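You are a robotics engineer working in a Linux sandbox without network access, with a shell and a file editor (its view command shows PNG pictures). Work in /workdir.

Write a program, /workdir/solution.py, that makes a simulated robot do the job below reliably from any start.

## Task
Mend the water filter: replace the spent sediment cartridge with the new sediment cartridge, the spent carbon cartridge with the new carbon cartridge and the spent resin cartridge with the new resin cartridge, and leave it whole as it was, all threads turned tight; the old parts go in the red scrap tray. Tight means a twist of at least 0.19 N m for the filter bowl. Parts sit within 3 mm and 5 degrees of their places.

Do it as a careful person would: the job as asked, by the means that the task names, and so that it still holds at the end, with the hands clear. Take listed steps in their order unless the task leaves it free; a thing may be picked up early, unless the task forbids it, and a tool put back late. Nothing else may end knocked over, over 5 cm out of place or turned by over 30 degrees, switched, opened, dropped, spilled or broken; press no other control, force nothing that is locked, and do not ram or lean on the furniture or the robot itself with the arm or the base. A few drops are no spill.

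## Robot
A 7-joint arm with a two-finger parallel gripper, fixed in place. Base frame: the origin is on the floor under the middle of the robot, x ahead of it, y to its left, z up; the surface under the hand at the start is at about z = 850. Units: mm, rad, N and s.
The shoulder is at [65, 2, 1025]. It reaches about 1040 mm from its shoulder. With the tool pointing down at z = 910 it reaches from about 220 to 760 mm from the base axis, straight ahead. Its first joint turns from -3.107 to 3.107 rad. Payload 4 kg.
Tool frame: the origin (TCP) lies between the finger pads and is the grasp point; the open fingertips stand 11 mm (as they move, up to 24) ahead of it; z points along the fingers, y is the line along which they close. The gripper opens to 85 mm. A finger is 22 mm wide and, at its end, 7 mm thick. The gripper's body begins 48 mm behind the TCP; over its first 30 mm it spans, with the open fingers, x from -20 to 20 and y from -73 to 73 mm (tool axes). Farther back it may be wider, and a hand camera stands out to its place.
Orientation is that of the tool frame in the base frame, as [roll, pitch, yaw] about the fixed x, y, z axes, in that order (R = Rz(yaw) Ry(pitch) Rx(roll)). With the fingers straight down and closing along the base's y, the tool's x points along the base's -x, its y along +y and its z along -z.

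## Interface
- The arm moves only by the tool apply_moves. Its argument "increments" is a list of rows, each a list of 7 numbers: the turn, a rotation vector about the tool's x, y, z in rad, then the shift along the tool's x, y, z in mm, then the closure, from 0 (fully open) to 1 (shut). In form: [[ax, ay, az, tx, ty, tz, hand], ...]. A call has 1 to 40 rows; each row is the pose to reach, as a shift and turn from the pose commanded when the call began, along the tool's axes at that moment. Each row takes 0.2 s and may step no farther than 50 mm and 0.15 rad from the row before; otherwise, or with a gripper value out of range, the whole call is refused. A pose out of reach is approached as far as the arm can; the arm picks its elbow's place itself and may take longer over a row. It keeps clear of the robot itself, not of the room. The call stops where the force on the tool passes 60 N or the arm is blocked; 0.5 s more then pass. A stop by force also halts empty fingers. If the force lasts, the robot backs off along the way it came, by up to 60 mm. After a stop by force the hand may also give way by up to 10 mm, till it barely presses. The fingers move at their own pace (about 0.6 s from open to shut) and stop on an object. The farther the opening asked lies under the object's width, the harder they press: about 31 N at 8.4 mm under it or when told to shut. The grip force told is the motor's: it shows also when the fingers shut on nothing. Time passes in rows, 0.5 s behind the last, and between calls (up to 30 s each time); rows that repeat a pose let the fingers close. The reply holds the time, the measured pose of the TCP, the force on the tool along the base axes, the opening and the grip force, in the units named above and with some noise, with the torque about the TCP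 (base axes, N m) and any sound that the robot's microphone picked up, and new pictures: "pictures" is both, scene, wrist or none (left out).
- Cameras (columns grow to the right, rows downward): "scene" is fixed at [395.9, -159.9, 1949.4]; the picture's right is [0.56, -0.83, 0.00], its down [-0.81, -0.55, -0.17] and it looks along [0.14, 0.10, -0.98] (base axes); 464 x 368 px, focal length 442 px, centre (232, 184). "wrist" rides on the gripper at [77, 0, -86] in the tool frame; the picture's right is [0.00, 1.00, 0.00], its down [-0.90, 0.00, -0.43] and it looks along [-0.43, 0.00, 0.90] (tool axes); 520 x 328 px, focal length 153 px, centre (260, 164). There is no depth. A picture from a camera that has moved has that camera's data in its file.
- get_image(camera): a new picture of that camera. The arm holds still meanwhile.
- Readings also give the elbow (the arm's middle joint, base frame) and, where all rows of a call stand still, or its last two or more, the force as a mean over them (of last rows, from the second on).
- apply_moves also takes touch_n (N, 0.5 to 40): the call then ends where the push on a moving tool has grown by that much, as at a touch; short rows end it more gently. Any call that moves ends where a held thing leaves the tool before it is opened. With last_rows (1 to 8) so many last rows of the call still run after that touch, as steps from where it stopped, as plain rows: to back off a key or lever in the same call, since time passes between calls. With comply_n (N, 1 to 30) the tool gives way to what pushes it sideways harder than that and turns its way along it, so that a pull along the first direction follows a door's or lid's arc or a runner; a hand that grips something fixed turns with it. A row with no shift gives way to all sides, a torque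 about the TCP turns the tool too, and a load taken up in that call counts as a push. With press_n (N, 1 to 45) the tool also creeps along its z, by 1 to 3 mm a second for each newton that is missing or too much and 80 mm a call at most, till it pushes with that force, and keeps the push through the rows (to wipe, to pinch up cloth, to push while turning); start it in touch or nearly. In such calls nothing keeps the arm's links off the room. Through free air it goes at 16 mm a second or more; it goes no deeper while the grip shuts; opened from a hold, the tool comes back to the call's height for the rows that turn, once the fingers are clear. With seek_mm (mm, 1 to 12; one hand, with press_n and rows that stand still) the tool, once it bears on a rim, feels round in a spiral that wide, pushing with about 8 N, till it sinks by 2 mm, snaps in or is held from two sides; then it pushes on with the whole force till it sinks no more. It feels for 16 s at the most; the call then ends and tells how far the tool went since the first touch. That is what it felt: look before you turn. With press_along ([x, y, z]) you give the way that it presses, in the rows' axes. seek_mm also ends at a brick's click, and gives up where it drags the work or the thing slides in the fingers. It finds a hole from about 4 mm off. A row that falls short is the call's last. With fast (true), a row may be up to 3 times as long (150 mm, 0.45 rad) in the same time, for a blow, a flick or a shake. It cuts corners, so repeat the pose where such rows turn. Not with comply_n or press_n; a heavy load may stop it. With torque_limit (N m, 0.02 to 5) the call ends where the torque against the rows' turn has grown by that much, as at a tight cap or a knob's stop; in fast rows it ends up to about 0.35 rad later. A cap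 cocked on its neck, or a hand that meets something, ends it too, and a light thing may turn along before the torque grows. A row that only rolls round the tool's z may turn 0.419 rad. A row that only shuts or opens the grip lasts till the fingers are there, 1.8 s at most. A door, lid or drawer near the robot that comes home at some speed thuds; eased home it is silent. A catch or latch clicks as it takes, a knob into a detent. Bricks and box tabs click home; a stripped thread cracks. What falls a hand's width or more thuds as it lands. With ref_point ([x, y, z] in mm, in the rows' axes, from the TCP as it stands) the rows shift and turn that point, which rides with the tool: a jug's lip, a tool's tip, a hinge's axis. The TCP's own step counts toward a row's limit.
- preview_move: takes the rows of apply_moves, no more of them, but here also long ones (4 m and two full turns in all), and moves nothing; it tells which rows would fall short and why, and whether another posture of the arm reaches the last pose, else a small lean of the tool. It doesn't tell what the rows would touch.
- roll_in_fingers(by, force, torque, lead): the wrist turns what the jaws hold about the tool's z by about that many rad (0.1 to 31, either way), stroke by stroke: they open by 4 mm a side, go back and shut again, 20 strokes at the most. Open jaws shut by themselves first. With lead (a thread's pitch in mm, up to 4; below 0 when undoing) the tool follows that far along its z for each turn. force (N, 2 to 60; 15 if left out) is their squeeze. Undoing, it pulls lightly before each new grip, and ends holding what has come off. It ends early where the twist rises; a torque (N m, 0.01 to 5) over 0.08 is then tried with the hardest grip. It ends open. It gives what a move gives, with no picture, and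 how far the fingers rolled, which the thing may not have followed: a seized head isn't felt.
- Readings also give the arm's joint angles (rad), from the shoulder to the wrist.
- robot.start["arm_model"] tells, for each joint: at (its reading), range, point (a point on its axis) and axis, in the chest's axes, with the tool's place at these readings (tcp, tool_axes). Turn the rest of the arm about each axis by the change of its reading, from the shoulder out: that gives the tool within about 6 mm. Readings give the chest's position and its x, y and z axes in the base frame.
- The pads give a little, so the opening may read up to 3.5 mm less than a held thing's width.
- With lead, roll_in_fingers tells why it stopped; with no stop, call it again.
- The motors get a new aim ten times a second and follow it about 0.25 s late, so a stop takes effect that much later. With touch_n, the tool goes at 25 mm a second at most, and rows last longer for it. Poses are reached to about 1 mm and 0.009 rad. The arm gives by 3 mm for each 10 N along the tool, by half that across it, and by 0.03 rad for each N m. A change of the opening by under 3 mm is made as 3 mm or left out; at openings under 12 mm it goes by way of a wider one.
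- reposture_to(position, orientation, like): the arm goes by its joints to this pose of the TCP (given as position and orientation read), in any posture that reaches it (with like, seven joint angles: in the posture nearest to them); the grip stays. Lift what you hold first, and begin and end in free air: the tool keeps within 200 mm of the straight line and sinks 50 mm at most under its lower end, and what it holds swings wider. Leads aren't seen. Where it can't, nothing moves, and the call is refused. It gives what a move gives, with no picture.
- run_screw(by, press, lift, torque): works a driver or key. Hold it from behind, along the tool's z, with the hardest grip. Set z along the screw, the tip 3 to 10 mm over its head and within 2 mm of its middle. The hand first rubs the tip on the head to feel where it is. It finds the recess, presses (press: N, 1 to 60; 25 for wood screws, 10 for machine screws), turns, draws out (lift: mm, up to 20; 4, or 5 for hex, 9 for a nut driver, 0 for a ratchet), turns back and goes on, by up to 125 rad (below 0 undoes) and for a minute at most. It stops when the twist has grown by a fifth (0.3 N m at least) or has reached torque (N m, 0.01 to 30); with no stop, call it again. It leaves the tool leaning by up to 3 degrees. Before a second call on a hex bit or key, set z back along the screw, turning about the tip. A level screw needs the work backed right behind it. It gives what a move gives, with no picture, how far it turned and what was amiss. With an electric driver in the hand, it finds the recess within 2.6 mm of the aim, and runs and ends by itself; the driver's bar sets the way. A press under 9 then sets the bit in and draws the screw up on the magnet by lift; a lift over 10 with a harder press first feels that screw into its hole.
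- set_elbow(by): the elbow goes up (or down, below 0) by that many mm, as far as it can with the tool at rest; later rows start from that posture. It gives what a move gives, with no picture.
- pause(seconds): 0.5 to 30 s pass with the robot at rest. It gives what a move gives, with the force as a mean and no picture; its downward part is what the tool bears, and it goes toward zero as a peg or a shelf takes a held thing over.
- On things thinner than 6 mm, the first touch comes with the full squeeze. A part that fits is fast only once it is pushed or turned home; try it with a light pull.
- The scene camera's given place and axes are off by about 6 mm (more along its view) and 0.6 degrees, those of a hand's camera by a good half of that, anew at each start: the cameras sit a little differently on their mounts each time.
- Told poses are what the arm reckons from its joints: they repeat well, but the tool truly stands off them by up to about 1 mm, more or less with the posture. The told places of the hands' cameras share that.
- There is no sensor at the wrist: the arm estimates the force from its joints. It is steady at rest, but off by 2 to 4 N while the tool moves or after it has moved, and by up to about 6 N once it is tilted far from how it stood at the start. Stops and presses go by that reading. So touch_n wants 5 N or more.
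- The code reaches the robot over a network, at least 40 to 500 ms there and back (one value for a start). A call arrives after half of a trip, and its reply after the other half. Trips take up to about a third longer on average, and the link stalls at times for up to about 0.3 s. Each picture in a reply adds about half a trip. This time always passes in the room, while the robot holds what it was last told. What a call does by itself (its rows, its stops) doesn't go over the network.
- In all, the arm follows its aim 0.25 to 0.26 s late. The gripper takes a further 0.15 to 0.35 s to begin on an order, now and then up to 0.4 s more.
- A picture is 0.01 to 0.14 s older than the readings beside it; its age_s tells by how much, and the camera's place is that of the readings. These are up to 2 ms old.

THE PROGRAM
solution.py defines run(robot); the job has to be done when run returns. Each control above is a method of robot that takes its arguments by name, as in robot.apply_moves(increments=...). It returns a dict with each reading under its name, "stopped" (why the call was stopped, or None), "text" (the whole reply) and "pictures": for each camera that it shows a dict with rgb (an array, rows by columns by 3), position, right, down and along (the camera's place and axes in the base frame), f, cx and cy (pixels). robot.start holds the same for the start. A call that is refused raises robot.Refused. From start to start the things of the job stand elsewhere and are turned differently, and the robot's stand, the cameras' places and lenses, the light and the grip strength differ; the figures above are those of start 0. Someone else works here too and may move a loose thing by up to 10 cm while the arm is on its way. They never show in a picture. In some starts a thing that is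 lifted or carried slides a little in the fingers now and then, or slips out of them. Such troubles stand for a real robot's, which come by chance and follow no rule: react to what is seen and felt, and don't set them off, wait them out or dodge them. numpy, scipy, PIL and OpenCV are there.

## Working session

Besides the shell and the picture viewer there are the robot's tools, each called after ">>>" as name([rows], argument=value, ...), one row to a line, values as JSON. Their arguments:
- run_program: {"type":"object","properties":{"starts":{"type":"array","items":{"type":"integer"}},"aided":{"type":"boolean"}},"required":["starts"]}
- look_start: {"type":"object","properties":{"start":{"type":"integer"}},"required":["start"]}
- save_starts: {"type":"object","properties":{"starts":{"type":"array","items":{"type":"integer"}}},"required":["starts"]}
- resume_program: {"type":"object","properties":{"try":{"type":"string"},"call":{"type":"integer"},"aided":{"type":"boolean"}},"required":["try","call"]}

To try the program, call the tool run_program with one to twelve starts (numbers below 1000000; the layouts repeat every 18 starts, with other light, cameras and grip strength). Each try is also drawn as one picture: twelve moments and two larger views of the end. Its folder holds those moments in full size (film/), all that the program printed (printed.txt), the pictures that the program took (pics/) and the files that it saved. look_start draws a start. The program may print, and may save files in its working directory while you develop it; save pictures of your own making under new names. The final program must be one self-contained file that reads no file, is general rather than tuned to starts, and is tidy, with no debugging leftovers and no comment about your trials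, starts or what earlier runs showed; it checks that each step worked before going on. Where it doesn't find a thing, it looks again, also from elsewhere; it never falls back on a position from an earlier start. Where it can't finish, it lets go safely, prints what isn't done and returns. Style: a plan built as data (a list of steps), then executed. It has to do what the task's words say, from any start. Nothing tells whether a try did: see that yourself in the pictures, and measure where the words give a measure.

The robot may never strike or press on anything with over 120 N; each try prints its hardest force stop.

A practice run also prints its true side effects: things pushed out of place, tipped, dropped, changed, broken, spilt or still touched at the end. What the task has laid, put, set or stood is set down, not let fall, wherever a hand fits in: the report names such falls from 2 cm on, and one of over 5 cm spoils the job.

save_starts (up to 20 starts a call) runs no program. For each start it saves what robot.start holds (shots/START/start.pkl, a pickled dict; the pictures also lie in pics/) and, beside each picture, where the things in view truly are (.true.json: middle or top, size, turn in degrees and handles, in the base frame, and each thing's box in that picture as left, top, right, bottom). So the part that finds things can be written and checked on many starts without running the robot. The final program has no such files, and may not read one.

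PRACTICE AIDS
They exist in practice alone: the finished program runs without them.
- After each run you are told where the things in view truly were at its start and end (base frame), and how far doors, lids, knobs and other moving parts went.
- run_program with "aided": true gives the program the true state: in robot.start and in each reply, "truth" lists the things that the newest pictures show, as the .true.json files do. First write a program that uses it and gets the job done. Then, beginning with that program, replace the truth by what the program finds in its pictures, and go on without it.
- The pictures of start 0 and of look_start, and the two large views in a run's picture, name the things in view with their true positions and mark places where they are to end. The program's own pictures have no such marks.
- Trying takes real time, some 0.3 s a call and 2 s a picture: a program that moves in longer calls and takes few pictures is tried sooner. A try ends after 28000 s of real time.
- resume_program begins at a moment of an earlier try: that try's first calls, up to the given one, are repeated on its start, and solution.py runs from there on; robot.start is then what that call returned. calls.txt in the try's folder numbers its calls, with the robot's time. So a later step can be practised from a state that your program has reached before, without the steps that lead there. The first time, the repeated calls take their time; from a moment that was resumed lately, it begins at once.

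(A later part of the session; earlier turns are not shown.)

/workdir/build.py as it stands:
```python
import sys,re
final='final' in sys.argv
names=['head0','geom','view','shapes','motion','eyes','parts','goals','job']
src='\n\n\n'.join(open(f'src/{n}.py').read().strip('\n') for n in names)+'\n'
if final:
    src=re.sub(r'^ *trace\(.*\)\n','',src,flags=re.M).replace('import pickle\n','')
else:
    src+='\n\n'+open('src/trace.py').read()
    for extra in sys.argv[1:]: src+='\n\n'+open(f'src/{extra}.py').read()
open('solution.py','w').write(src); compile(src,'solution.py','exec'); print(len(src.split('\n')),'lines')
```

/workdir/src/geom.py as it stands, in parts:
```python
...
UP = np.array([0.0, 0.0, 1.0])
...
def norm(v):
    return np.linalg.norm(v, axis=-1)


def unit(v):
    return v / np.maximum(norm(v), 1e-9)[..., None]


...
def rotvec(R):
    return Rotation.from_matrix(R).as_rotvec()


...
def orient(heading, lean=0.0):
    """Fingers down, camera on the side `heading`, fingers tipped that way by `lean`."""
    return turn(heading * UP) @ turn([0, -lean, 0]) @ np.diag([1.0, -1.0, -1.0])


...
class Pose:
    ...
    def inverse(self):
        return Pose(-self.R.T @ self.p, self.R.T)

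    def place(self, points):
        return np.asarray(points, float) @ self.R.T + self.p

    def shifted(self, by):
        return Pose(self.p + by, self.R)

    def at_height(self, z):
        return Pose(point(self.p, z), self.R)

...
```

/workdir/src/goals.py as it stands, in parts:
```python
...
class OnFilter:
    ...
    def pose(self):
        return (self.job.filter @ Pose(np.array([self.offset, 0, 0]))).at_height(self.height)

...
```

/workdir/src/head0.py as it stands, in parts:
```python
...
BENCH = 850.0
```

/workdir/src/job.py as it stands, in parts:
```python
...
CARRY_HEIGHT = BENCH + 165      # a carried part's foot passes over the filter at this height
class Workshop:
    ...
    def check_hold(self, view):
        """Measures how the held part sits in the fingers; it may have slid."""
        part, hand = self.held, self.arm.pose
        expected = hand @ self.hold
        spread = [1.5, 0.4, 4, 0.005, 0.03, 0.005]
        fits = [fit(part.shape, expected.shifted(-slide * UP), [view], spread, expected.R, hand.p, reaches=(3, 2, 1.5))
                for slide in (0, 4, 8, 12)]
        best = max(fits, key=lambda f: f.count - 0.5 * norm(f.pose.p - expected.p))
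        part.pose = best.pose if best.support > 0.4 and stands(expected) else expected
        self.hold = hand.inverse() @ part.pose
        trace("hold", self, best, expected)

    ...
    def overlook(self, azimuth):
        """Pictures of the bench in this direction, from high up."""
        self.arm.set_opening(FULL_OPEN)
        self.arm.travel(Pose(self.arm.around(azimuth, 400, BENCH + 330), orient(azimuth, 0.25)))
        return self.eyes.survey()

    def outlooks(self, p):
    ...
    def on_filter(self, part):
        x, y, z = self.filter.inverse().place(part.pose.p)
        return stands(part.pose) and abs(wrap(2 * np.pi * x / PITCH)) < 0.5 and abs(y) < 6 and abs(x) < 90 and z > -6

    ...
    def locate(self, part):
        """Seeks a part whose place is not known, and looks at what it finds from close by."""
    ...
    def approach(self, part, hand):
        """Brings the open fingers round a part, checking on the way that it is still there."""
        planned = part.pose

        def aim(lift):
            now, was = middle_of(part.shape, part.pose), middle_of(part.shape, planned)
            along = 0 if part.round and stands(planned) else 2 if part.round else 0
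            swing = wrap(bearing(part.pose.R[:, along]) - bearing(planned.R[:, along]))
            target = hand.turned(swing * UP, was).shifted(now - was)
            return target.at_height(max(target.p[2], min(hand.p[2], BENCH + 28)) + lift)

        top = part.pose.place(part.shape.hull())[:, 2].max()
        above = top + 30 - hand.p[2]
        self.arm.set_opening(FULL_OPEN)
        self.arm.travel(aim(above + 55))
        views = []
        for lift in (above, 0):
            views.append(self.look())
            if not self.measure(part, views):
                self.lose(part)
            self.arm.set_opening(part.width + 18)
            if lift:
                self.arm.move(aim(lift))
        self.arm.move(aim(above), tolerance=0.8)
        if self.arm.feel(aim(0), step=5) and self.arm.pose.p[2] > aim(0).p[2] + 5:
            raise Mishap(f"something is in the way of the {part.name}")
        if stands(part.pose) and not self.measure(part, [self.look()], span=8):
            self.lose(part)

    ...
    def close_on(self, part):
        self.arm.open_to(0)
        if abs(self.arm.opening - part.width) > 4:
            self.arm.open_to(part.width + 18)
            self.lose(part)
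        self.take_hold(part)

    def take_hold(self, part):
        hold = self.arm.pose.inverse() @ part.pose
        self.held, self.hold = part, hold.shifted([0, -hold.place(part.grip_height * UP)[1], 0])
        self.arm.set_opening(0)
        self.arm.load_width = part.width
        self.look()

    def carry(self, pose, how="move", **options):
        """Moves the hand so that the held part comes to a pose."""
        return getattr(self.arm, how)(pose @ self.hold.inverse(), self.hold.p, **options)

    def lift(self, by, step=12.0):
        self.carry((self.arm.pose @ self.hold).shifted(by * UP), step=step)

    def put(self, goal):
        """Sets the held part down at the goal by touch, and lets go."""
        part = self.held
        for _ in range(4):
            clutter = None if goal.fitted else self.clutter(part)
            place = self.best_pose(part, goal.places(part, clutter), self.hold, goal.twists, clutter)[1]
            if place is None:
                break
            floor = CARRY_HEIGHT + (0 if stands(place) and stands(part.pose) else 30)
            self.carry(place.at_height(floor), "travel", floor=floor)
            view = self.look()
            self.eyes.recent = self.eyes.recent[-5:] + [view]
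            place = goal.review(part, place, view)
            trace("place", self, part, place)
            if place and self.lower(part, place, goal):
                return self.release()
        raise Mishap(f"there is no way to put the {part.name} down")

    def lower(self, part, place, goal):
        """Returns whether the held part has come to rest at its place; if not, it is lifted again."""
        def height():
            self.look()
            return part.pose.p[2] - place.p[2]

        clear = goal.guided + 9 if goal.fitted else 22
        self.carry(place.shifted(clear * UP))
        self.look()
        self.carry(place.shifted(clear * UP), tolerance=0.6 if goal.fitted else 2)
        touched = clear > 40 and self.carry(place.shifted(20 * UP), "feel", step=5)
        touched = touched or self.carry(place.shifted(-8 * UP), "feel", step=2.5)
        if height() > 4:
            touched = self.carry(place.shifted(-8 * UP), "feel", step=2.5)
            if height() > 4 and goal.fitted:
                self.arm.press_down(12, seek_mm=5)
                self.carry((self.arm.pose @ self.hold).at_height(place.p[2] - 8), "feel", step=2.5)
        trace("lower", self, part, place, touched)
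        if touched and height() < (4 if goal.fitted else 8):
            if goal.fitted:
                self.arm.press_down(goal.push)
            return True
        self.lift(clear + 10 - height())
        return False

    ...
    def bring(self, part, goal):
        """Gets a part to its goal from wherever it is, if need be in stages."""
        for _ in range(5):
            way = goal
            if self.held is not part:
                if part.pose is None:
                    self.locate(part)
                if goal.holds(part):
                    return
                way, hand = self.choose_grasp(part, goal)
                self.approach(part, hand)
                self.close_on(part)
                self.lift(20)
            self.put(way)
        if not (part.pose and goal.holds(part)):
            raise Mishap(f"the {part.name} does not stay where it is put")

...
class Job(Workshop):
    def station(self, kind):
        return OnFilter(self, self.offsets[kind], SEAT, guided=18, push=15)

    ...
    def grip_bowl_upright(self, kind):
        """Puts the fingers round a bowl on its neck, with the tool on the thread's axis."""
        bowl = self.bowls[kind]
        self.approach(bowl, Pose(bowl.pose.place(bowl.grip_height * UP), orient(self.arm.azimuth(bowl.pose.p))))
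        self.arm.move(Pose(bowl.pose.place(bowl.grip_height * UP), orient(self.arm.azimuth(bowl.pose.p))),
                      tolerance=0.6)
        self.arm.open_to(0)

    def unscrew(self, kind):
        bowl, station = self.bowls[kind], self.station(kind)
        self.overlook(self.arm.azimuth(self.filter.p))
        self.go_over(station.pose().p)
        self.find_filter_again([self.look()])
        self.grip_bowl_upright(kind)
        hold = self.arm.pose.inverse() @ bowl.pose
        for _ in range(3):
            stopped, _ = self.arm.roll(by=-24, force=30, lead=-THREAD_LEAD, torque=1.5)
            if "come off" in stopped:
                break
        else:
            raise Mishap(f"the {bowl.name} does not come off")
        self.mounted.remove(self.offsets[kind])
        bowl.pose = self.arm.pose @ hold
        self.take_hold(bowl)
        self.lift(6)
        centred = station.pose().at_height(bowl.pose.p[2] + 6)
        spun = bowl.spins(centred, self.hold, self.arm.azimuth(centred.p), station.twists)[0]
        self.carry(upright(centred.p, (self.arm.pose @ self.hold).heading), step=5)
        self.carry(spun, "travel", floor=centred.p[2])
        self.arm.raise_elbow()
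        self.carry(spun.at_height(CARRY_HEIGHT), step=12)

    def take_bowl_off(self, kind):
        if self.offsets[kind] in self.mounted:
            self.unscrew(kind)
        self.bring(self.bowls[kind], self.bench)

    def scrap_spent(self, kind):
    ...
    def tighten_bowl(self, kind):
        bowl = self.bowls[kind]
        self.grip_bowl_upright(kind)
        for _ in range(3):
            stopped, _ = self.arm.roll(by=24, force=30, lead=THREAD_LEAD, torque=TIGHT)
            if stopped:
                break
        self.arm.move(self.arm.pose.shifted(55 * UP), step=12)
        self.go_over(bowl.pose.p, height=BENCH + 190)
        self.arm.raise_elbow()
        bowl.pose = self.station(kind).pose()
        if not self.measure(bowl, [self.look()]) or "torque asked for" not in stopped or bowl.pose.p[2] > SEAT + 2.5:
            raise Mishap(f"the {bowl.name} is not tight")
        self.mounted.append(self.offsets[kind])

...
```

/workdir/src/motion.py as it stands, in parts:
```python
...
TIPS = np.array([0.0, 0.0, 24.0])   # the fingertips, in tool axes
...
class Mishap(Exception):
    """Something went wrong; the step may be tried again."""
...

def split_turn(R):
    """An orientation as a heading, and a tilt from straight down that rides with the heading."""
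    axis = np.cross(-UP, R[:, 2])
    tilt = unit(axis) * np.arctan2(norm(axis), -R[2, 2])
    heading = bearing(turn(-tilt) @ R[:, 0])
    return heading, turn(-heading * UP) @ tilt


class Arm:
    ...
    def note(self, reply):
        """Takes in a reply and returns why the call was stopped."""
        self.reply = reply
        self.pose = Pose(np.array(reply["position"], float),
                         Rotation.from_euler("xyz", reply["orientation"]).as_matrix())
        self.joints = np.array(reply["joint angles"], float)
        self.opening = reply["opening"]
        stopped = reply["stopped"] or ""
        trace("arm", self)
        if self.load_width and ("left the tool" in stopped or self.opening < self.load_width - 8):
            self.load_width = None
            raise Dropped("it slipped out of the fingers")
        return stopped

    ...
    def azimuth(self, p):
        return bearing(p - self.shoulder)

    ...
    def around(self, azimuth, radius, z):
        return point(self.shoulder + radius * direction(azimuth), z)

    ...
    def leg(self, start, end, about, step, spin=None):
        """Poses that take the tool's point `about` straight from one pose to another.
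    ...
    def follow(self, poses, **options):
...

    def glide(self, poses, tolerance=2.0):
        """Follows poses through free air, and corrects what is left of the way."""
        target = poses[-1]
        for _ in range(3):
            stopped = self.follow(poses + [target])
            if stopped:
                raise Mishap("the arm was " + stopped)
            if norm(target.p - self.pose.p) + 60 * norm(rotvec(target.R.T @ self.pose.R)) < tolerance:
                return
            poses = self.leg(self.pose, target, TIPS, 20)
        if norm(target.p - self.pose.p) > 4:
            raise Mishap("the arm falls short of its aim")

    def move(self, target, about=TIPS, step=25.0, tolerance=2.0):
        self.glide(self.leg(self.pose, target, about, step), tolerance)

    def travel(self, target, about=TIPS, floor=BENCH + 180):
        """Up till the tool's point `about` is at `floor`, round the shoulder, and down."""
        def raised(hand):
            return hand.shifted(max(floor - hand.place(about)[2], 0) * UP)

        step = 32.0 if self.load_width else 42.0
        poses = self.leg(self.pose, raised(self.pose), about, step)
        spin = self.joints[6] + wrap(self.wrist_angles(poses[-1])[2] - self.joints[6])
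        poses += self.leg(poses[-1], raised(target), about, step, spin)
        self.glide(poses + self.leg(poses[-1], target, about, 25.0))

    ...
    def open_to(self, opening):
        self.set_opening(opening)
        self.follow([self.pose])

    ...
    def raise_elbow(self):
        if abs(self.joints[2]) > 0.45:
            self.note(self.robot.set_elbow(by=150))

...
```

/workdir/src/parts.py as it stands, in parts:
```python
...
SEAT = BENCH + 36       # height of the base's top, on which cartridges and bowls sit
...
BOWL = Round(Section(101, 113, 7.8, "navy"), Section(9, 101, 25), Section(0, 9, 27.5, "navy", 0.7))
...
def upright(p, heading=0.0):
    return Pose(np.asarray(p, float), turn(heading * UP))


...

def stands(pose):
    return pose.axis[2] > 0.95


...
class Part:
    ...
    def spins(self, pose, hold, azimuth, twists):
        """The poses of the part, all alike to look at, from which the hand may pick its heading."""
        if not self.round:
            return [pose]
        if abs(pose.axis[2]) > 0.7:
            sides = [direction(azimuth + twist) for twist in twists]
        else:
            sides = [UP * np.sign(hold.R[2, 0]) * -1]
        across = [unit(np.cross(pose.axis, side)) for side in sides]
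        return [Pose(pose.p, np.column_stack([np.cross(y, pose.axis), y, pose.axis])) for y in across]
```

```bash
cd /workdir && python3 - <<'EOF'
import re
def sub(path, old, new, n=1):
    s=open(path).read()
    assert s.count(old)>=1, (path, old)
    assert n is None or s.count(old)==n, (path, old, s.count(old))
    open(path,'w').write(s.replace(old,new))

sub('src/motion.py','''    def glide(self, poses, tolerance=2.0):
        """Follows poses through free air, and corrects what is left of the way."""
        target = poses[-1]
        for _ in range(3):
            stopped = self.follow(poses + [target])
            if stopped:
                raise Mishap("the arm was " + stopped)
            if norm(target.p - self.pose.p) + 60 * norm(rotvec(target.R.T @ self.pose.R)) < tolerance:
                return
            poses = self.leg(self.pose, target, TIPS, 20)
        if norm(target.p - self.pose.p) > 4:
            raise Mishap("the arm falls short of its aim")

    def move(self, target, about=TIPS, step=25.0, tolerance=2.0):
        self.glide(self.leg(self.pose, target, about, step), tolerance)
''','''    def glide(self, poses, about, tolerance=3.0):
        """Follows poses through free air, and corrects what is left of the way."""
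        target = poses[-1]
        for _ in range(4):
            stopped = self.follow(poses + [target])
            if stopped:
                raise Mishap("the arm was " + stopped)
            miss = norm((target.place(about) - self.pose.place(about)) * [1, 1, 0.4])
            if miss < tolerance and norm(rotvec(target.R.T @ self.pose.R)) < 0.012 + 0.006 * tolerance:
                return
            poses = self.leg(self.pose, target, about, 20)
        if miss > 6:
            raise Mishap("the arm falls short of its aim")

    def move(self, target, about=TIPS, step=25.0, tolerance=3.0):
        self.glide(self.leg(self.pose, target, about, step), about, tolerance)
''')
sub('src/motion.py','self.glide(poses + self.leg(poses[-1], target, about, 25.0))','self.glide(poses + self.leg(poses[-1], target, about, 25.0), about)')
sub('src/motion.py','''        self.opening = reply["opening"]
''','''        self.opening = reply["opening"]
        self.load = -reply["contact_force"][2]
''')
sub('src/parts.py','''def stands(pose):''','''def spun(pose, y):
    """A round part's pose, spun about its own axis so that its y axis comes nearest to `y`."""
    x = unit(np.cross(y, pose.axis))
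    return Pose(pose.p, np.column_stack([x, np.cross(pose.axis, x), pose.axis]))


def stands(pose):''')
sub('src/parts.py','''        across = [unit(np.cross(pose.axis, side)) for side in sides]
        return [Pose(pose.p, np.column_stack([np.cross(y, pose.axis), y, pose.axis])) for y in across]''','''        return [spun(pose, np.cross(pose.axis, side)) for side in sides]''')
sub('src/job.py','''        hold = self.arm.pose.inverse() @ part.pose
        self.held, self.hold = part,''','''        hand = self.arm.pose
        hold = hand.inverse() @ (spun(part.pose, -hand.R[:, 1]) if part.round else part.pose)
        self.held, self.hold = part,''')
sub('src/job.py','spread = [1.5, 0.4, 4, 0.005, 0.03, 0.005]','spread = [1.5, 0.6, 4, 0.005, 0.03, 0.005]')
sub('src/job.py','''    def put(self, goal):''','''    def lift_off(self):
        """Lifts the held part straight off its place, without a turn that might catch a thread."""
        part, start, load = self.held, self.arm.pose, self.arm.load
        covers_cartridge = part.shape is BOWL and self.on_filter(part)
        self.lift(16, step=8)
        if self.arm.load - load > 10:
            self.arm.move(start, step=4)
            self.held = None
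            self.arm.open_to(part.width + 18)
            raise Stuck(f"the {part.name} does not come free")
        if covers_cartridge:
            self.lift(SEAT + 104 - (self.arm.pose @ self.hold).p[2])

    def put(self, goal):''')
sub('src/job.py','''                self.close_on(part)
                self.lift(20)
''','''                self.close_on(part)
                self.lift_off()
''')
sub('src/motion.py','''def split_turn(R):''','''class Stuck(Mishap):
    """The part that was to be lifted is still fast."""


def split_turn(R):''')
sub('src/job.py','''        self.mounted.remove(self.offsets[kind])
        bowl.pose = self.arm.pose @ hold
        self.take_hold(bowl)
        self.lift(6)
        centred = station.pose().at_height(bowl.pose.p[2] + 6)
        spun = bowl.spins(centred, self.hold, self.arm.azimuth(centred.p), station.twists)[0]
        self.carry(upright(centred.p, (self.arm.pose @ self.hold).heading), step=5)
        self.carry(spun, "travel", floor=centred.p[2])
        self.arm.raise_elbow()
        self.carry(spun.at_height(CARRY_HEIGHT), step=12)

    def take_bowl_off(self, kind):
        if self.offsets[kind] in self.mounted:
            self.unscrew(kind)
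        self.bring(self.bowls[kind], self.bench)
''','''        bowl.pose = bowl.pose.shifted((self.arm.pose.p[2] - gripped_at) * UP)
        self.take_hold(bowl)
        self.lift_off()

    def take_bowl_off(self, kind):
        bowl = self.bowls[kind]
        self.mounted = [x for x in self.mounted if x != self.offsets[kind]]
        if self.held is not bowl:
            if bowl.pose is None:
                self.locate(bowl)
            if self.on_filter(bowl):
                self.unscrew(kind)
        self.bring(bowl, self.bench)
''')
sub('src/job.py','''        hold = self.arm.pose.inverse() @ bowl.pose
        for _ in range(3):''','''        gripped_at = self.arm.pose.p[2]
        for _ in range(3):''')
sub('src/job.py','''        self.arm.travel(Pose(self.arm.around(azimuth, 400, BENCH + 330), orient(azimuth, 0.25)))
''','''        self.arm.travel(Pose(self.arm.around(azimuth, 400, BENCH + 330), orient(azimuth, 0.25)))
        self.arm.raise_elbow()
''')
sub('src/job.py','''        self.arm.raise_elbow()
        bowl.pose = self.station(kind).pose()''','''        bowl.pose = self.station(kind).pose()''')
sub('src/job.py','tolerance=0.6 if goal.fitted else 2)','tolerance=0.7 if goal.fitted else 3)')
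sub('src/job.py','self.arm.move(aim(above), tolerance=0.8)','self.arm.move(aim(above), tolerance=1.2)')
sub('src/job.py','''                      tolerance=0.6)''','''                      tolerance=0.8)''')
EOF
cat > sub.py <<'EOF'
def sub(path, old, new, n=1):
    path='/workdir/src/'+path+'.py'
    s=open(path).read()
    assert s.count(old)>=1, (path, old)
    assert n is None or s.count(old)==n, (path, old, s.count(old))
    open(path,'w').write(s.replace(old,new))
EOF
python3 build.py
```

```text
1687 lines
```

>>> run_program(starts=[0,3,12,14], aided=true)

```text
start 0: the program ran to its end; ended at 299 s after 143 calls; force stops 0; side effects: none; picture: runs/011_start0/film.png
truly, at the start (base frame, mm): water filter base middle [585.0, -44.0, 876.0], turned -90.0 degrees; new sediment cartridge middle [685.0, 203.0, 896.0], turned -127.0 degrees; new carbon cartridge middle [538.0, 329.0, 896.0], turned -125.0 degrees; new resin cartridge middle [719.0, 329.0, 896.0], turned -13.0 degrees; steady bar middle [585.0, -44.0, 995.0], turned -90.0 degrees; filter bowl middle [585.0, 38.0, 943.0], turned -90.0 degrees; filter bowl middle [585.0, -44.0, 943.0], turned -90.0 degrees; filter bowl middle [585.0, -126.0, 943.0], turned -90.0 degrees; spent sediment cartridge middle [585.0, 38.0, 932.0], turned -90.0 degrees; spent carbon cartridge middle [585.0, -44.0, 932.0], turned -90.0 degrees; spent resin cartridge middle [585.0, -126.0, 932.0], turned -90.0 degrees; red scrap tray top [605.0, -321.0, 854.0], turned -87.0 degrees; toilet roll middle [335.0, 40.0, 900.0], turned -77.0 degrees; empty shampoo bottle middle [435.0, -140.0, 907.0], turned -93.0 degrees; guest soap middle [335.0, 240.0, 862.0], turned -88.0 degrees
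truly, at the end (base frame, mm): water filter base middle [594.0, -40.0, 876.0], turned -83.0 degrees; new sediment cartridge middle [685.0, 203.0, 896.0], turned -127.0 degrees; new carbon cartridge middle [538.0, 329.0, 896.0], turned -125.0 degrees; new resin cartridge middle [719.0, 329.0, 896.0], turned -13.0 degrees; steady bar middle [467.0, 179.0, 858.0], turned -90.0 degrees; filter bowl middle [599.0, 3.0, 1001.0], turned -14.0 degrees; filter bowl middle [594.0, -40.0, 943.0], turned -83.0 degrees; filter bowl middle [604.0, -122.0, 943.0], turned -83.0 degrees; spent sediment cartridge middle [583.0, 41.0, 932.0], turned -60.0 degrees; spent carbon cartridge middle [594.0, -41.0, 932.0], turned -83.0 degrees; spent resin cartridge middle [604.0, -122.0, 932.0], turned -83.0 degrees; red scrap tray top [605.0, -321.0, 854.0], turned -87.0 degrees; nail lamp start button middle [817.0, -51.0, 958.0], slid to -0.0 (shut 0.0, open 3.0); empty shampoo bottle middle [435.0, -140.0, 907.0], turned -93.0 degrees; toilet roll middle [335.0, 40.0, 900.0], turned -77.0 degrees; nail lamp middle [850.0, -15.0, 903.0], turned -90.0 degrees
truly, parts that move: nail lamp start button slides from 0 (shut) to 3 (open) mm: -0 at the start, -0 to -0 on the way, -0 at the end; saturday lid of the weekly pill box turns from 0 (shut) to 120 (open) degrees: -0 at the start, -0 to -0 on the way, -0 at the end; battery tester button slides from 0 (shut) to 3 (open) mm: -0 at the start, -0 to -0 on the way, -0 at the end; uv sanitizer lid turns from 0 (shut) to 105 (open) degrees: -0 at the start, -0 to -0 on the way, -0 at the end
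unscrew the sediment bowl and stand it aside: the sediment bowl does not come off
unscrew the sediment bowl and stand it aside: it slipped out of the fingers
unscrew the sediment bowl and stand it aside: the sediment bowl is not where it was
unscrew the sediment bowl and stand it aside: the filter is not to be seen
unscrew the sediment bowl and stand it aside: the filter is not to be seen
unscrew the sediment bowl and stand it aside: the filter is not to be seen
Not done: unscrew the sediment bowl and stand it aside; put the spent sediment cartridge in the scrap tray; seat the new sediment cartridge; put the sediment bowl back; screw the sediment bowl tight; unscrew the carbon bowl and stand it aside; put the spent carbon cartridge in the scrap tray; seat the new carbon cartridge; put the carbon bowl back; screw the carbon bowl tight; unscrew the resin bowl and stand it aside; put the spent resin cartridge in the scrap tray; seat the new resin cartridge; put the resin bowl back; screw the resin bowl tight; put the steady bar back; take the hand clear

start 3: the program ran to its end; ended at 1439 s after 472 calls; force stops 0; side effects: none; picture: runs/011_start3/film.png
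truly, at the start (base frame, mm): water filter base middle [587.0, -41.0, 876.0], turned -63.0 degrees; new sediment cartridge middle [688.0, 230.0, 896.0], turned 49.0 degrees; new carbon cartridge middle [668.0, 302.0, 896.0], turned -34.0 degrees; new resin cartridge middle [488.0, 231.0, 896.0], turned 86.0 degrees; steady bar middle [587.0, -41.0, 995.0], turned -63.0 degrees; filter bowl middle [549.0, 32.0, 943.0], turned -63.0 degrees; filter bowl middle [587.0, -41.0, 943.0], turned -63.0 degrees; filter bowl middle [625.0, -114.0, 943.0], turned -63.0 degrees; spent sediment cartridge middle [549.0, 32.0, 932.0], turned -63.0 degrees; spent carbon cartridge middle [587.0, -41.0, 932.0], turned -63.0 degrees; spent resin cartridge middle [625.0, -114.0, 932.0], turned -63.0 degrees; red scrap tray top [621.0, -314.0, 854.0], turned -102.0 degrees; empty shampoo bottle middle [385.0, -140.0, 907.0], turned -93.0 degrees; toilet roll middle [285.0, 40.0, 900.0], turned -77.0 degrees
truly, at the end (base frame, mm): water filter base middle [582.0, -50.0, 876.0], turned -53.0 degrees; new sediment cartridge middle [533.0, 17.0, 932.0], turned 33.0 degrees; new carbon cartridge middle [581.0, -50.0, 932.0], turned -66.0 degrees; new resin cartridge middle [642.0, 91.0, 896.0], turned 112.0 degrees; steady bar middle [439.0, -29.0, 858.0], turned -63.0 degrees; filter bowl middle [532.0, 16.0, 943.0], turned 168.0 degrees; filter bowl middle [582.0, -50.0, 943.0], turned -53.0 degrees; filter bowl middle [451.0, -270.0, 906.0], turned 102.0 degrees; spent sediment cartridge middle [589.0, -373.0, 900.0], turned -78.0 degrees; spent carbon cartridge middle [616.0, -244.0, 900.0], turned -94.0 degrees; spent resin cartridge middle [602.0, -310.0, 900.0], turned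 -97.0 degrees; nail lamp start button middle [767.0, -51.0, 958.0], slid to -0.0 (shut 0.0, open 3.0); nail lamp middle [800.0, -15.0, 903.0], turned -90.0 degrees; battery charger middle [795.0, 185.0, 869.0], turned -90.0 degrees; new cartridge tray middle [570.0, 290.0, 854.0], turned -90.0 degrees; battery tester button middle [778.0, 296.0, 874.0], slid to -0.0 (shut 0.0, open 3.0)
truly, parts that move: nail lamp start button slides from 0 (shut) to 3 (open) mm: -0 at the start, -0 to -0 on the way, -0 at the end; uv sanitizer start button slides from 0 (shut) to 3 (open) mm: -0 at the start, -0 to -0 on the way, -0 at the end; uv sanitizer lid turns from 0 (shut) to 105 (open) degrees: -0 at the start, -0 to -0 on the way, -0 at the end; battery tester button slides from 0 (shut) to 3 (open) mm: -0 at the start, -0 to -0 on the way, -0 at the end; saturday lid of the weekly pill box turns from 0 (shut) to 120 (open) degrees: -0 at the start, -0 to -0 on the way, -0 at the end
unscrew the sediment bowl and stand it aside: the sediment bowl does not come off
unscrew the sediment bowl and stand it aside: the sediment bowl does not come off
unscrew the sediment bowl and stand it aside: the sediment bowl does not come off
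unscrew the sediment bowl and stand it aside: there is no way to put the sediment bowl down
seat the new resin cartridge: the filter is not to be seen
seat the new resin cartridge: the filter is not to be seen
seat the new resin cartridge: the filter is not to be seen
seat the new resin cartridge: the filter is not to be seen
seat the new resin cartridge: the filter is not to be seen
seat the new resin cartridge: the filter is not to be seen
Not done: seat the new resin cartridge; put the resin bowl back; screw the resin bowl tight; put the steady bar back; take the hand clear

start 12: the program ran to its end; ended at 332 s after 157 calls; force stops 0; side effects: none; picture: runs/011_start12/film.png
truly, at the start (base frame, mm): water filter base middle [682.0, -50.0, 876.0], turned -130.0 degrees; new sediment cartridge middle [593.0, 203.0, 896.0], turned -36.0 degrees; new carbon cartridge middle [587.0, 323.0, 896.0], turned 63.0 degrees; new resin cartridge middle [765.0, 188.0, 896.0], turned 22.0 degrees; steady bar middle [682.0, -50.0, 995.0], turned -130.0 degrees; filter bowl middle [736.0, 13.0, 943.0], turned -130.0 degrees; filter bowl middle [682.0, -50.0, 943.0], turned -130.0 degrees; filter bowl middle [629.0, -112.0, 943.0], turned -130.0 degrees; spent sediment cartridge middle [736.0, 13.0, 932.0], turned -130.0 degrees; spent carbon cartridge middle [682.0, -50.0, 932.0], turned -130.0 degrees; spent resin cartridge middle [629.0, -112.0, 932.0], turned -130.0 degrees; red scrap tray top [675.0, -316.0, 854.0], turned -99.0 degrees; empty shampoo bottle middle [485.0, -140.0, 907.0], turned -93.0 degrees; toilet roll middle [385.0, 40.0, 900.0], turned -77.0 degrees; red scrap tray middle [675.0, -316.0, 865.0], turned -99.0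 degrees
truly, at the end (base frame, mm): water filter base middle [682.0, -50.0, 876.0], turned -130.0 degrees; new sediment cartridge middle [735.0, 12.0, 932.0], turned -55.0 degrees; new carbon cartridge middle [587.0, 323.0, 896.0], turned 63.0 degrees; new resin cartridge middle [765.0, 188.0, 896.0], turned 22.0 degrees; steady bar middle [492.0, -307.0, 858.0], turned -131.0 degrees; filter bowl middle [475.0, 163.0, 906.0], turned 66.0 degrees; filter bowl middle [682.0, -50.0, 943.0], turned -130.0 degrees; filter bowl middle [629.0, -112.0, 943.0], turned -130.0 degrees; spent sediment cartridge middle [663.0, -250.0, 900.0], turned -154.0 degrees; spent carbon cartridge middle [683.0, -50.0, 932.0], turned -130.0 degrees; spent resin cartridge middle [629.0, -112.0, 932.0], turned -130.0 degrees; red scrap tray top [675.0, -316.0, 854.0], turned -99.0 degrees; toilet roll middle [385.0, 40.0, 900.0], turned -77.0 degrees; guest soap middle [385.0, 240.0, 862.0], turned -88.0 degrees; amber shade middle [445.0, 360.0, 857.0], turned -89.0 degrees; new cartridge tray middle [670.0, 290.0, 854.0], turned -90.0 degrees
truly, parts that move: nail lamp start button slides from 0 (shut) to 3 (open) mm: -0 at the start, -0 to -0 on the way, -0 at the end; uv sanitizer start button slides from 0 (shut) to 3 (open) mm: -0 at the start, -0 to -0 on the way, -0 at the end; uv sanitizer lid turns from 0 (shut) to 105 (open) degrees: -0 at the start, -0 to -0 on the way, -0 at the end
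put the sediment bowl back: there is no way to put the sediment bowl down
put the sediment bowl back: there is no way to put the sediment bowl down
put the sediment bowl back: there is no way to put the sediment bowl down
put the sediment bowl back: there is no way to put the sediment bowl down
put the sediment bowl back: there is no way to put the sediment bowl down
put the sediment bowl back: there is no way to put the sediment bowl down
Not done: put the sediment bowl back; screw the sediment bowl tight; unscrew the carbon bowl and stand it aside; put the spent carbon cartridge in the scrap tray; seat the new carbon cartridge; put the carbon bowl back; screw the carbon bowl tight; unscrew the resin bowl and stand it aside; put the spent resin cartridge in the scrap tray; seat the new resin cartridge; put the resin bowl back; screw the resin bowl tight; put the steady bar back; take the hand clear

start 14: the program ran to its end; ended at 392 s after 107 calls; force stops 0; side effects: none; picture: runs/011_start14/film.png
truly, at the start (base frame, mm): water filter base middle [514.0, 216.0, 876.0], turned -110.0 degrees; new sediment cartridge middle [671.0, 432.0, 896.0], turned -148.0 degrees; new carbon cartridge middle [488.0, 405.0, 896.0], turned 83.0 degrees; new resin cartridge middle [658.0, 638.0, 896.0], turned -150.0 degrees; steady bar middle [514.0, 216.0, 995.0], turned -110.0 degrees; filter bowl middle [542.0, 293.0, 943.0], turned -110.0 degrees; filter bowl middle [514.0, 216.0, 943.0], turned -110.0 degrees; filter bowl middle [487.0, 139.0, 943.0], turned -110.0 degrees; spent sediment cartridge middle [542.0, 293.0, 932.0], turned -110.0 degrees; spent carbon cartridge middle [514.0, 216.0, 932.0], turned -110.0 degrees; spent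 resin cartridge middle [487.0, 139.0, 932.0], turned -110.0 degrees; red scrap tray top [549.0, -59.0, 854.0], turned -87.0 degrees; empty shampoo bottle middle [385.0, 110.0, 907.0], turned -93.0 degrees; toilet roll middle [285.0, 290.0, 900.0], turned -77.0 degrees; red scrap tray middle [549.0, -59.0, 865.0], turned -87.0 degrees
truly, at the end (base frame, mm): water filter base middle [500.0, 209.0, 876.0], turned -102.0 degrees; new sediment cartridge middle [671.0, 432.0, 896.0], turned -148.0 degrees; new carbon cartridge middle [488.0, 405.0, 896.0], turned 83.0 degrees; new resin cartridge middle [658.0, 638.0, 896.0], turned -150.0 degrees; steady bar middle [408.0, 312.0, 858.0], turned -92.0 degrees; filter bowl middle [517.0, 289.0, 950.0], turned 20.0 degrees; filter bowl middle [500.0, 209.0, 943.0], turned -102.0 degrees; filter bowl middle [482.0, 129.0, 943.0], turned -102.0 degrees; spent sediment cartridge middle [518.0, 289.0, 932.0], turned -103.0 degrees; spent carbon cartridge middle [499.0, 209.0, 932.0], turned -103.0 degrees; spent resin cartridge middle [481.0, 129.0, 932.0], turned -103.0 degrees; red scrap tray top [549.0, -59.0, 854.0], turned -87.0 degrees; empty shampoo bottle middle [385.0, 110.0, 907.0], turned -93.0 degrees; nail lamp start button middle [767.0, 199.0, 958.0], slid to -0.0 (shut 0.0, open 3.0); toilet roll middle [285.0, 290.0, 900.0], turned -77.0 degrees; nail lamp middle [800.0, 235.0, 903.0], turned -90.0 degrees
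truly, parts that move: nail lamp start button slides from 0 (shut) to 3 (open) mm: -0 at the start, -0 to -0 on the way, -0 at the end
unscrew the sediment bowl and stand it aside: the sediment bowl does not come off
unscrew the sediment bowl and stand it aside: the sediment bowl does not come off
unscrew the sediment bowl and stand it aside: the filter is not to be seen
unscrew the sediment bowl and stand it aside: the filter is not to be seen
unscrew the sediment bowl and stand it aside: the filter is not to be seen
unscrew the sediment bowl and stand it aside: the filter is not to be seen
Not done: unscrew the sediment bowl and stand it aside; put the spent sediment cartridge in the scrap tray; seat the new sediment cartridge; put the sediment bowl back; screw the sediment bowl tight; unscrew the carbon bowl and stand it aside; put the spent carbon cartridge in the scrap tray; seat the new carbon cartridge; put the carbon bowl back; screw the carbon bowl tight; unscrew the resin bowl and stand it aside; put the spent resin cartridge in the scrap tray; seat the new resin cartridge; put the resin bowl back; screw the resin bowl tight; put the steady bar back; take the hand clear
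```

```bash
cd /workdir && for s in 0 3 14; do echo "== $s"; grep -nE "step| arm .*(-?[0-9]+\.[0-9]{1,3} *$|come off|twist)" runs/011_start$s/log.txt | grep -vE "\]  *$" | cut -c1-230 | head -24; done
```

```text
== 0
1:   0.0 step ===== find the filter and the scrap tray
9:  12.3 step ===== calibrate the cameras
22:  27.0 step ===== take the steady bar off
58:  55.3 step ===== tell the stations apart
63:  59.6 step ===== unscrew the sediment bowl and stand it aside
82: 135.2 arm #58 [585.1 37.4 983.9] z[0.00 -0.01 -1.00] o74.1 F[-1 0 -2] q[-0.32 0.68 -0.76 1.27 0.47 1.37 2.97]  -12.741
83: 188.3 arm #59 [576.7 7.8 988.7] z[-0.01 -0.03 -1.00] o0.0 F[-1 0 -1] q[-0.10 0.56 -0.22 1.30 0.15 1.31 0.98] the grip shut on nothing -3.997
84: 190.4 arm #60 [576.7 7.8 988.7] z[-0.01 -0.03 -1.00] o0.0 F[-1 0 -1] q[-0.10 0.56 -0.22 1.30 0.15 1.31 0.98] the jaws are shut, and hold nothing 0.0
85: 190.4 step ===== unscrew the sediment bowl and stand it aside
105: 216.9 arm #76 [583.7 40.2 989.9] z[0.00 0.00 -1.00] o49.9 F[-1 1 -0] q[-0.38 0.71 -0.89 1.26 0.54 1.40 2.92] it has come off its thread and is still held -3.316
110: 220.6 step ===== unscrew the sediment bowl and stand it aside
145: 257.8 step ===== unscrew the sediment bowl and stand it aside
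176: 285.9 step ===== unscrew the sediment bowl and stand it aside
184: 291.3 step ===== unscrew the sediment bowl and stand it aside
192: 296.6 step ===== let go safely
== 3
1:   0.0 step ===== find the filter and the scrap tray
9:  13.7 step ===== calibrate the cameras
22:  29.7 step ===== take the steady bar off
57:  55.1 step ===== tell the stations apart
62:  58.5 step ===== unscrew the sediment bowl and stand it aside
81: 137.0 arm #57 [548.6 31.3 983.2] z[-0.00 0.00 -1.00] o74.0 F[-2 -1 -1] q[-0.47 0.66 -0.96 1.41 0.54 1.35 3.06]  -12.915
82: 181.4 arm #58 [547.8 31.0 986.2] z[-0.00 -0.00 -1.00] o74.0 F[-1 0 0] q[-0.29 0.54 -0.58 1.42 0.30 1.27 1.53] it turns too hard, or the strokes slip, at about 0.96 N m -3.997
83: 212.8 arm #59 [547.5 30.4 988.4] z[0.00 -0.00 -1.00] o74.0 F[-1 -0 -1] q[-0.27 0.53 -0.54 1.42 0.28 1.27 1.56] it turns too hard, or the strokes slip, at about 0.96 N m -2.601
84: 212.8 step ===== unscrew the sediment bowl and stand it aside
105: 299.9 arm #76 [540.3 27.8 990.4] z[-0.01 -0.01 -1.00] o73.3 F[2 0 -1] q[-0.51 0.67 -1.02 1.42 0.57 1.38 2.99]  -12.915
106: 345.6 arm #77 [543.2 30.1 995.0] z[-0.00 -0.00 -1.00] o74.0 F[-1 -1 -0] q[-0.28 0.52 -0.56 1.41 0.28 1.29 1.08] it turns too hard, or the strokes slip, at about 1.00 N m -3.718
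107: 378.9 arm #78 [542.8 28.4 997.0] z[-0.00 -0.01 -1.00] o74.3 F[-1 -0 0] q[-0.19 0.49 -0.40 1.42 0.20 1.28 0.69] it turns too hard, or the strokes slip, at about 0.98 N m -2.356
108: 378.9 step ===== unscrew the sediment bowl and stand it aside
128: 479.4 arm #94 [510.4 23.3 989.3] z[0.00 -0.00 -1.00] o0.0 F[-3 -2 -0] q[-0.53 0.56 -0.94 1.54 0.46 1.28 2.09] the grip shut on nothing -12.392
129: 481.5 arm #95 [510.4 23.3 989.3] z[0.00 -0.00 -1.00] o0.0 F[-3 -2 -0] q[-0.53 0.56 -0.94 1.54 0.46 1.28 2.09] the jaws are shut, and hold nothing 0.0
130: 483.6 arm #96 [510.4 23.3 989.3] z[0.00 -0.00 -1.00] o0.0 F[-2 -2 -0] q[-0.53 0.56 -0.94 1.54 0.46 1.28 2.09] the jaws are shut, and hold nothing 0.0
131: 483.6 step ===== unscrew the sediment bowl and stand it aside
153: 581.2 arm #114 [535.3 22.7 991.0] z[-0.00 -0.01 -1.00] o74.3 F[0 0 0] q[-0.28 0.50 -0.53 1.45 0.26 1.26 0.75] it turns too hard, or the strokes slip, at about 0.94 N m -10.053
154: 605.7 arm #115 [538.9 17.5 1000.3] z[0.01 0.02 -1.00] o49.1 F[-1 -1 -1] q[-0.64 0.77 -1.29 1.42 0.72 1.47 3.02] it has come off its thread and is still held -3.7
177: 629.9 step ===== unscrew the sediment bowl and stand it aside
213: 657.5 step ===== put the spent sediment cartridge in the scrap tray
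252: 688.3 step ===== seat the new sediment cartridge
299: 722.4 step ===== put the sediment bowl back
339: 758.3 step ===== screw the sediment bowl tight
== 14
1:   0.0 step ===== find the filter and the scrap tray
9:  14.1 step ===== calibrate the cameras
22:  33.4 step ===== take the steady bar off
58:  68.3 step ===== tell the stations apart
63:  72.6 step ===== unscrew the sediment bowl and stand it aside
82: 154.8 arm #58 [541.8 293.6 983.8] z[-0.00 -0.01 -1.00] o73.7 F[-1 0 -0] q[0.18 0.79 -0.83 1.09 0.56 1.47 2.78]  -12.566
83: 218.2 arm #59 [538.3 292.7 988.8] z[-0.00 -0.01 -1.00] o73.7 F[-0 -0 -0] q[0.45 0.66 -0.19 1.11 0.12 1.39 0.32] it turns too hard, or the strokes slip, at about 1.01 N m -6.388
84: 255.0 arm #60 [538.1 295.2 991.6] z[-0.00 -0.01 -1.00] o72.9 F[-1 -1 1] q[0.36 0.69 -0.40 1.10 0.26 1.41 1.17] it turns too hard, or the strokes slip, at about 1.09 N m -3.805
85: 255.0 step ===== unscrew the sediment bowl and stand it aside
107: 317.0 arm #78 [534.5 292.1 989.2] z[0.01 -0.01 -1.00] o73.3 F[-0 -0 -0] q[0.33 0.68 -0.48 1.13 0.31 1.39 1.08] it turns too hard, or the strokes slip, at about 1.14 N m -4.136
108: 336.1 arm #79 [543.1 310.5 995.2] z[0.00 0.02 -1.00] o74.5 F[-2 -1 -0] q[0.18 0.82 -0.92 1.05 0.61 1.51 2.95] it turns too hard, or the strokes slip, at about 0.39 N m -1.484
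109: 351.6 arm #80 [548.9 311.9 992.6] z[0.01 0.02 -1.00] o0.0 F[-0 0 0] q[0.21 0.81 -0.82 1.03 0.55 1.48 2.62] the grip shut on nothing 0.0
110: 351.6 step ===== unscrew the sediment bowl and stand it aside
119: 364.8 step ===== unscrew the sediment bowl and stand it aside
127: 372.8 step ===== unscrew the sediment bowl and stand it aside
135: 380.7 step ===== unscrew the sediment bowl and stand it aside
143: 388.6 step ===== let go safely
```

```bash
cd /workdir && ls runs | tr '\n' ' '; grep -h "roll_in" runs/00[1-8]*/calls.txt | cut -c1-200 | sort | uniq -c | sort -rn | head -30; grep -h "roll_in" runs/011_start3/calls.txt | cut -c1-260; sed -n 76,84p runs/011_start3/log.txt | cut -c1-200; grep -n "fingers rolled\|rolled" runs/00[1-8]*/printed.txt | cut -c1-260 | head -20
```

```text
002_start0 003_start0 004_start0 005_start0 006_start0 007_start10 007_start12 007_start14 007_start16 007_start2 007_start7 008_start10 008_start12 008_start13 008_start16 008_start3 008_start4 008_start5 008_start7 009_start0 010_start0 011_start0 011_start12 011_start14 011_start3       4 29 93.2 s roll_in_fingers
      3 30 154.2 s roll_in_fingers
      2 85 316.0 s roll_in_fingers
57 137.0 s roll_in_fingers
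58 181.4 s roll_in_fingers
59 212.8 s roll_in_fingers
76 299.9 s roll_in_fingers
77 345.6 s roll_in_fingers
78 378.9 s roll_in_fingers
94 479.4 s roll_in_fingers
95 481.5 s roll_in_fingers
96 483.6 s roll_in_fingers
114 581.2 s roll_in_fingers
115 605.7 s roll_in_fingers
240 834.3 s roll_in_fingers
241 847.7 s roll_in_fingers
260 934.0 s roll_in_fingers
261 971.2 s roll_in_fingers
365 1170.8 s roll_in_fingers
366 1213.1 s roll_in_fingers
386 1298.5 s roll_in_fingers
387 1334.9 s roll_in_fingers
  70.8 arm #53 [547.7 30.7 975.0] z[-0.01 -0.00 -1.00] o68.4 F[-0 1 0] q[-0.08 0.50 -0.22 1.44 0.11 1.22 -0.09]  
  70.8 view #54 wrist pic 26
  70.8 measure sediment bowl 0.90 74 [547.9 30.4 884.5] h117.2  ERR[-1.1 -1.6 -2.0] tilt0
  72.0 arm #55 [547.2 30.3 977.3] z[0.00 0.00 -1.00] o68.4 F[-1 1 -1] q[-0.08 0.49 -0.22 1.45 0.11 1.21 -0.09]  
  74.0 arm #56 [547.2 30.8 977.2] z[0.00 0.00 -1.00] o49.7 F[-1 3 0] q[-0.08 0.49 -0.22 1.45 0.11 1.21 -0.09]  
 137.0 arm #57 [548.6 31.3 983.2] z[-0.00 0.00 -1.00] o74.0 F[-2 -1 -1] q[-0.47 0.66 -0.96 1.41 0.54 1.35 3.06]  -12.915
 181.4 arm #58 [547.8 31.0 986.2] z[-0.00 -0.00 -1.00] o74.0 F[-1 0 0] q[-0.29 0.54 -0.58 1.42 0.30 1.27 1.53] it turns too hard, or the strokes slip, at about 0.96 N m -3.997
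 212.8 arm #59 [547.5 30.4 988.4] z[0.00 -0.00 -1.00] o74.0 F[-1 -0 -1] q[-0.27 0.53 -0.54 1.42 0.28 1.27 1.56] it turns too hard, or the strokes slip, at about 0.96 N m -2.601
 212.8 step ===== unscrew the sediment bowl and stand it aside
runs/003_start0/printed.txt:79:fingers rolled: -6.283
runs/004_start0/printed.txt:13:fingers rolled: -11.345
runs/005_start0/printed.txt:29:      | mean force: [-1.17, -0.05, -0.78] | fingers rolled: 15.429 | strokes: 7 | stopped: the twist at the wrist rose to the torque asked for
```

```bash
cd /workdir && for s in 3 12; do echo "== $s"; grep -E " arm .*\] .*-?[0-9]+\.[0-9]{1,3} *$" runs/011_start$s/log.txt | cut -c1-230 | tail -12; done; ls runs/011_start3 runs/011_start3/film | head -30; head -5 runs/011_start3/calls.txt | cut -c1-200
```

```text
== 3
 481.5 arm #95 [510.4 23.3 989.3] z[0.00 -0.00 -1.00] o0.0 F[-3 -2 -0] q[-0.53 0.56 -0.94 1.54 0.46 1.28 2.09] the jaws are shut, and hold nothing 0.0
 483.6 arm #96 [510.4 23.3 989.3] z[0.00 -0.00 -1.00] o0.0 F[-2 -2 -0] q[-0.53 0.56 -0.94 1.54 0.46 1.28 2.09] the jaws are shut, and hold nothing 0.0
 581.2 arm #114 [535.3 22.7 991.0] z[-0.00 -0.01 -1.00] o74.3 F[0 0 0] q[-0.28 0.50 -0.53 1.45 0.26 1.26 0.75] it turns too hard, or the strokes slip, at about 0.94 N m -10.053
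 605.7 arm #115 [538.9 17.5 1000.3] z[0.01 0.02 -1.00] o49.1 F[-1 -1 -1] q[-0.64 0.77 -1.29 1.42 0.72 1.47 3.02] it has come off its thread and is still held -3.7
 834.3 arm #240 [530.7 15.8 979.2] z[0.00 -0.01 -1.00] o73.3 F[-1 -1 1] q[0.39 0.47 0.54 1.53 -0.23 1.21 -2.58]  15.359
 847.7 arm #241 [530.4 16.1 979.4] z[-0.00 -0.01 -1.00] o73.3 F[-1 -1 -0] q[0.45 0.48 0.63 1.53 -0.28 1.23 -2.91] the twist at the wrist rose to the torque asked for 0.192
 934.0 arm #260 [579.4 -50.1 983.6] z[-0.00 0.01 -1.00] o73.6 F[-1 -0 1] q[-0.59 0.74 -0.97 1.28 0.59 1.42 3.06]  -12.915
 971.2 arm #261 [581.0 -50.2 990.9] z[-0.00 0.01 -1.00] o49.1 F[-1 -0 -2] q[-0.54 0.70 -0.85 1.26 0.51 1.40 2.95] it has come off its thread and is still held -6.109
1170.8 arm #365 [580.5 -49.6 980.5] z[-0.00 -0.01 -1.00] o73.6 F[-2 -0 1] q[0.56 1.00 1.61 1.34 -1.01 1.72 -3.06]  10.088
1213.1 arm #366 [580.4 -50.6 978.1] z[-0.01 -0.01 -1.00] o73.6 F[0 -2 -2] q[0.42 0.70 0.98 1.33 -0.56 1.41 -1.81] the twist at the wrist rose to the torque asked for 5.271
1298.5 arm #386 [629.6 -115.2 983.1] z[-0.01 -0.00 -1.00] o73.6 F[0 -0 -1] q[-0.37 0.75 -0.39 1.01 0.27 1.44 2.63]  -12.217
1334.9 arm #387 [631.7 -116.2 990.6] z[-0.00 0.00 -1.00] o49.1 F[-0 1 -2] q[-0.42 0.76 -0.50 0.99 0.34 1.46 2.77] it has come off its thread and is still held -6.458
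== 12
 153.4 arm #58 [735.3 12.7 983.1] z[-0.00 0.00 -1.00] o73.2 F[0 -1 0] q[-0.02 1.09 -0.28 0.27 0.25 1.80 2.76]  -12.217
 190.1 arm #59 [735.5 13.3 990.9] z[-0.00 0.00 -1.00] o49.3 F[0 -1 -0] q[-0.01 1.10 -0.23 0.21 0.21 1.84 2.77] it has come off its thread and is still held -6.283
runs/011_start3:
calls.txt
film
film.png
log.txt
pics
printed.txt
solution.py

runs/011_start3/film:
00_0s.png
01_16s.png
02_41s.png
03_61s.png
04_181s.png
05_300s.png
06_479s.png
07_648s.png
08_834s.png
09_998s.png
10_1224s.png
11_1439s.png
1 8.4 s reposture_to
2 10.0 s apply_moves
3 10.2 s get_image
4 10.3 s get_image
5 13.7 s apply_moves
```

```bash
cd /workdir && grep -n "roll_in" runs/00[2-8]*/solution.py | cut -c1-220; sed -n 60,110p runs/003_start0/printed.txt | cut -c1-260 | grep -iE "roll|stop|stroke|position|opening" | head -20; cut -c1-300 runs/004_start0/printed.txt | head -24
```

```text
runs/003_start0/solution.py:72:    a.last=robot.roll_in_fingers(by=-6.28,force=30,lead=-3,torque=1.0); a.show('roll'); print(a.last['text'])
runs/004_start0/solution.py:48:    a.last=robot.roll_in_fingers(by=-18,force=30,lead=-3,torque=1.0); a.show('roll'); print(a.last['text'])
runs/005_start0/solution.py:73:        a.last=robot.roll_in_fingers(by=25,force=30,lead=3,torque=0.35); a.show('roll'); txt(a)
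roll t 93.2 p [585.4, 37.5, 981.4] o [-3.131, 0.0, 1.56] F [0.6, 0.1, -0.4] M [-0.17, 0.05, 0.05] open 74.5 ff 0.0 q [-0.133, 0.604, -0.363, 1.271, 0.209, 1.314, 1.335]  
position: [585.4, 37.5, 981.4]
opening: 74.5
chest position: [0.0, -0.1, 1024.7]
fingers rolled: -6.283
strokes: 4
roll t 154.2 p [586.8, 36.8, 992.9] o [-3.14, -0.004, -2.798] F [-0.7, 0.8, -1.3] M [-0.29, -0.08, 0.1] open 49.9 ff 30.2 q [-0.36, 0.707, -0.853, 1.239, 0.52, 1.419, 3.039] STOP it has come off its thread and is still held
clock: 154.2
position: [586.8, 36.8, 992.9]
orientation: [-3.14, -0.004, -2.798]
contact_force: [-0.7, 0.8, -1.3]
moment: [-0.29, -0.08, 0.1]
opening: 49.9
finger_force: 30.2
joint angles: [-0.36, 0.707, -0.853, 1.239, 0.52, 1.419, 3.039]
elbow: [310.0, -101.8, 1347.9]
chest position: [0.0, -0.1, 1024.7]
chest axes: [[1.0, 0.0, 0.0], [0.0, 1.0, 0.0], [0.0, 0.0, 1.0]]
fingers rolled: -11.345
strokes: 5
stopped: it has come off its thread and is still held
    [('new sediment cartridge', [685.0, 203.0, 896.0], -127.0, 0), ('filter bowl', [586.0, 37.0, 956.0], -159.0, 1), ('filter bowl', [585.0, -44.0, 943.0], -90.0, 0), ('filter bowl', [585.0, -126.0, 943.0], -90.0, 0), ('spent sediment cartridge', [585.0, 38.0, 932.0], -90.0, 0)]
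go t 155.9 p [586.7, 37.6, 1012.4] o [-3.14, -0.004, -2.798] F [-0.9, 0.3, -2.4] M [-0.09, -0.18, -0.01] open 49.9 ff 31.0 q [-0.353, 0.693, -0.859, 1.194, 0.51, 1.47, 3.051]  
go t 159.5 p [584.7, 37.8, 1100.0] o [3.141, -0.002, 1.574] F [0.0, 0.5, -1.5] M [-0.15, 0.13, 0.13] open 49.9 ff 30.5 q [-0.133, 0.564, -0.426, 0.962, 0.222, 1.655, 1.361]  
go t 161.1 p [460.4, -20.0, 1100.0] o [-3.14, 0.005, 1.569] F [0.3, 1.1, -1.9] M [-0.21, 0.11, -0.03] open 49.9 ff 30.9 q [-0.384, 0.241, -0.442, 1.433, 0.108, 1.492, 1.513]  
go t 162.7 p [460.3, -30.0, 965.4] o [3.14, 0.0, 1.569] F [-1.0, 1.2, -1.5] M [-0.31, -0.13, 0.02] open 49.9 ff 30.2 q [-0.391, 0.335, -0.414, 1.761, 0.152, 1.075, 1.494]  
go t 164.7 p [460.4, -29.2, 943.0] o [3.14, 0.0, 1.569] F [-1.3, 0.1, -1.9] M [-0.15, -0.21, -0.08] open 49.9 ff 30.4 q [-0.38, 0.365, -0.407, 1.801, 0.168, 1.009, 1.477] STOP stopped in row 7: the force on the tool changed by as much as was asked; the commanded pose now lies on the row's line, as f
grip t 166.1 p [459.5, -30.1, 943.1] o [3.14, 0.0, 1.569] F [-1.0, -0.4, -1.3] M [-0.05, -0.17, -0.08] open 77.2 ff 0.1 q [-0.382, 0.363, -0.407, 1.803, 0.168, 1.009, 1.478]  
go t 167.5 p [460.5, -29.9, 1060.3] o [3.14, 0.0, 1.578] F [-0.8, 1.9, -0.5] M [-0.35, -0.1, 0.01] open 77.2 ff 0.2 q [-0.405, 0.253, -0.424, 1.545, 0.105, 1.365, 1.548]  
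    [('new sediment cartridge', [685.0, 203.0, 896.0], -127.0, 0), ('filter bowl', [459.0, -29.0, 906.0], 91.0, 0), ('filter bowl', [585.0, -44.0, 943.0], -90.0, 0), ('filter bowl', [585.0, -126.0, 943.0], -90.0, 0), ('spent sediment cartridge', [585.0, 38.0, 932.0], -90.0, 0)]
```

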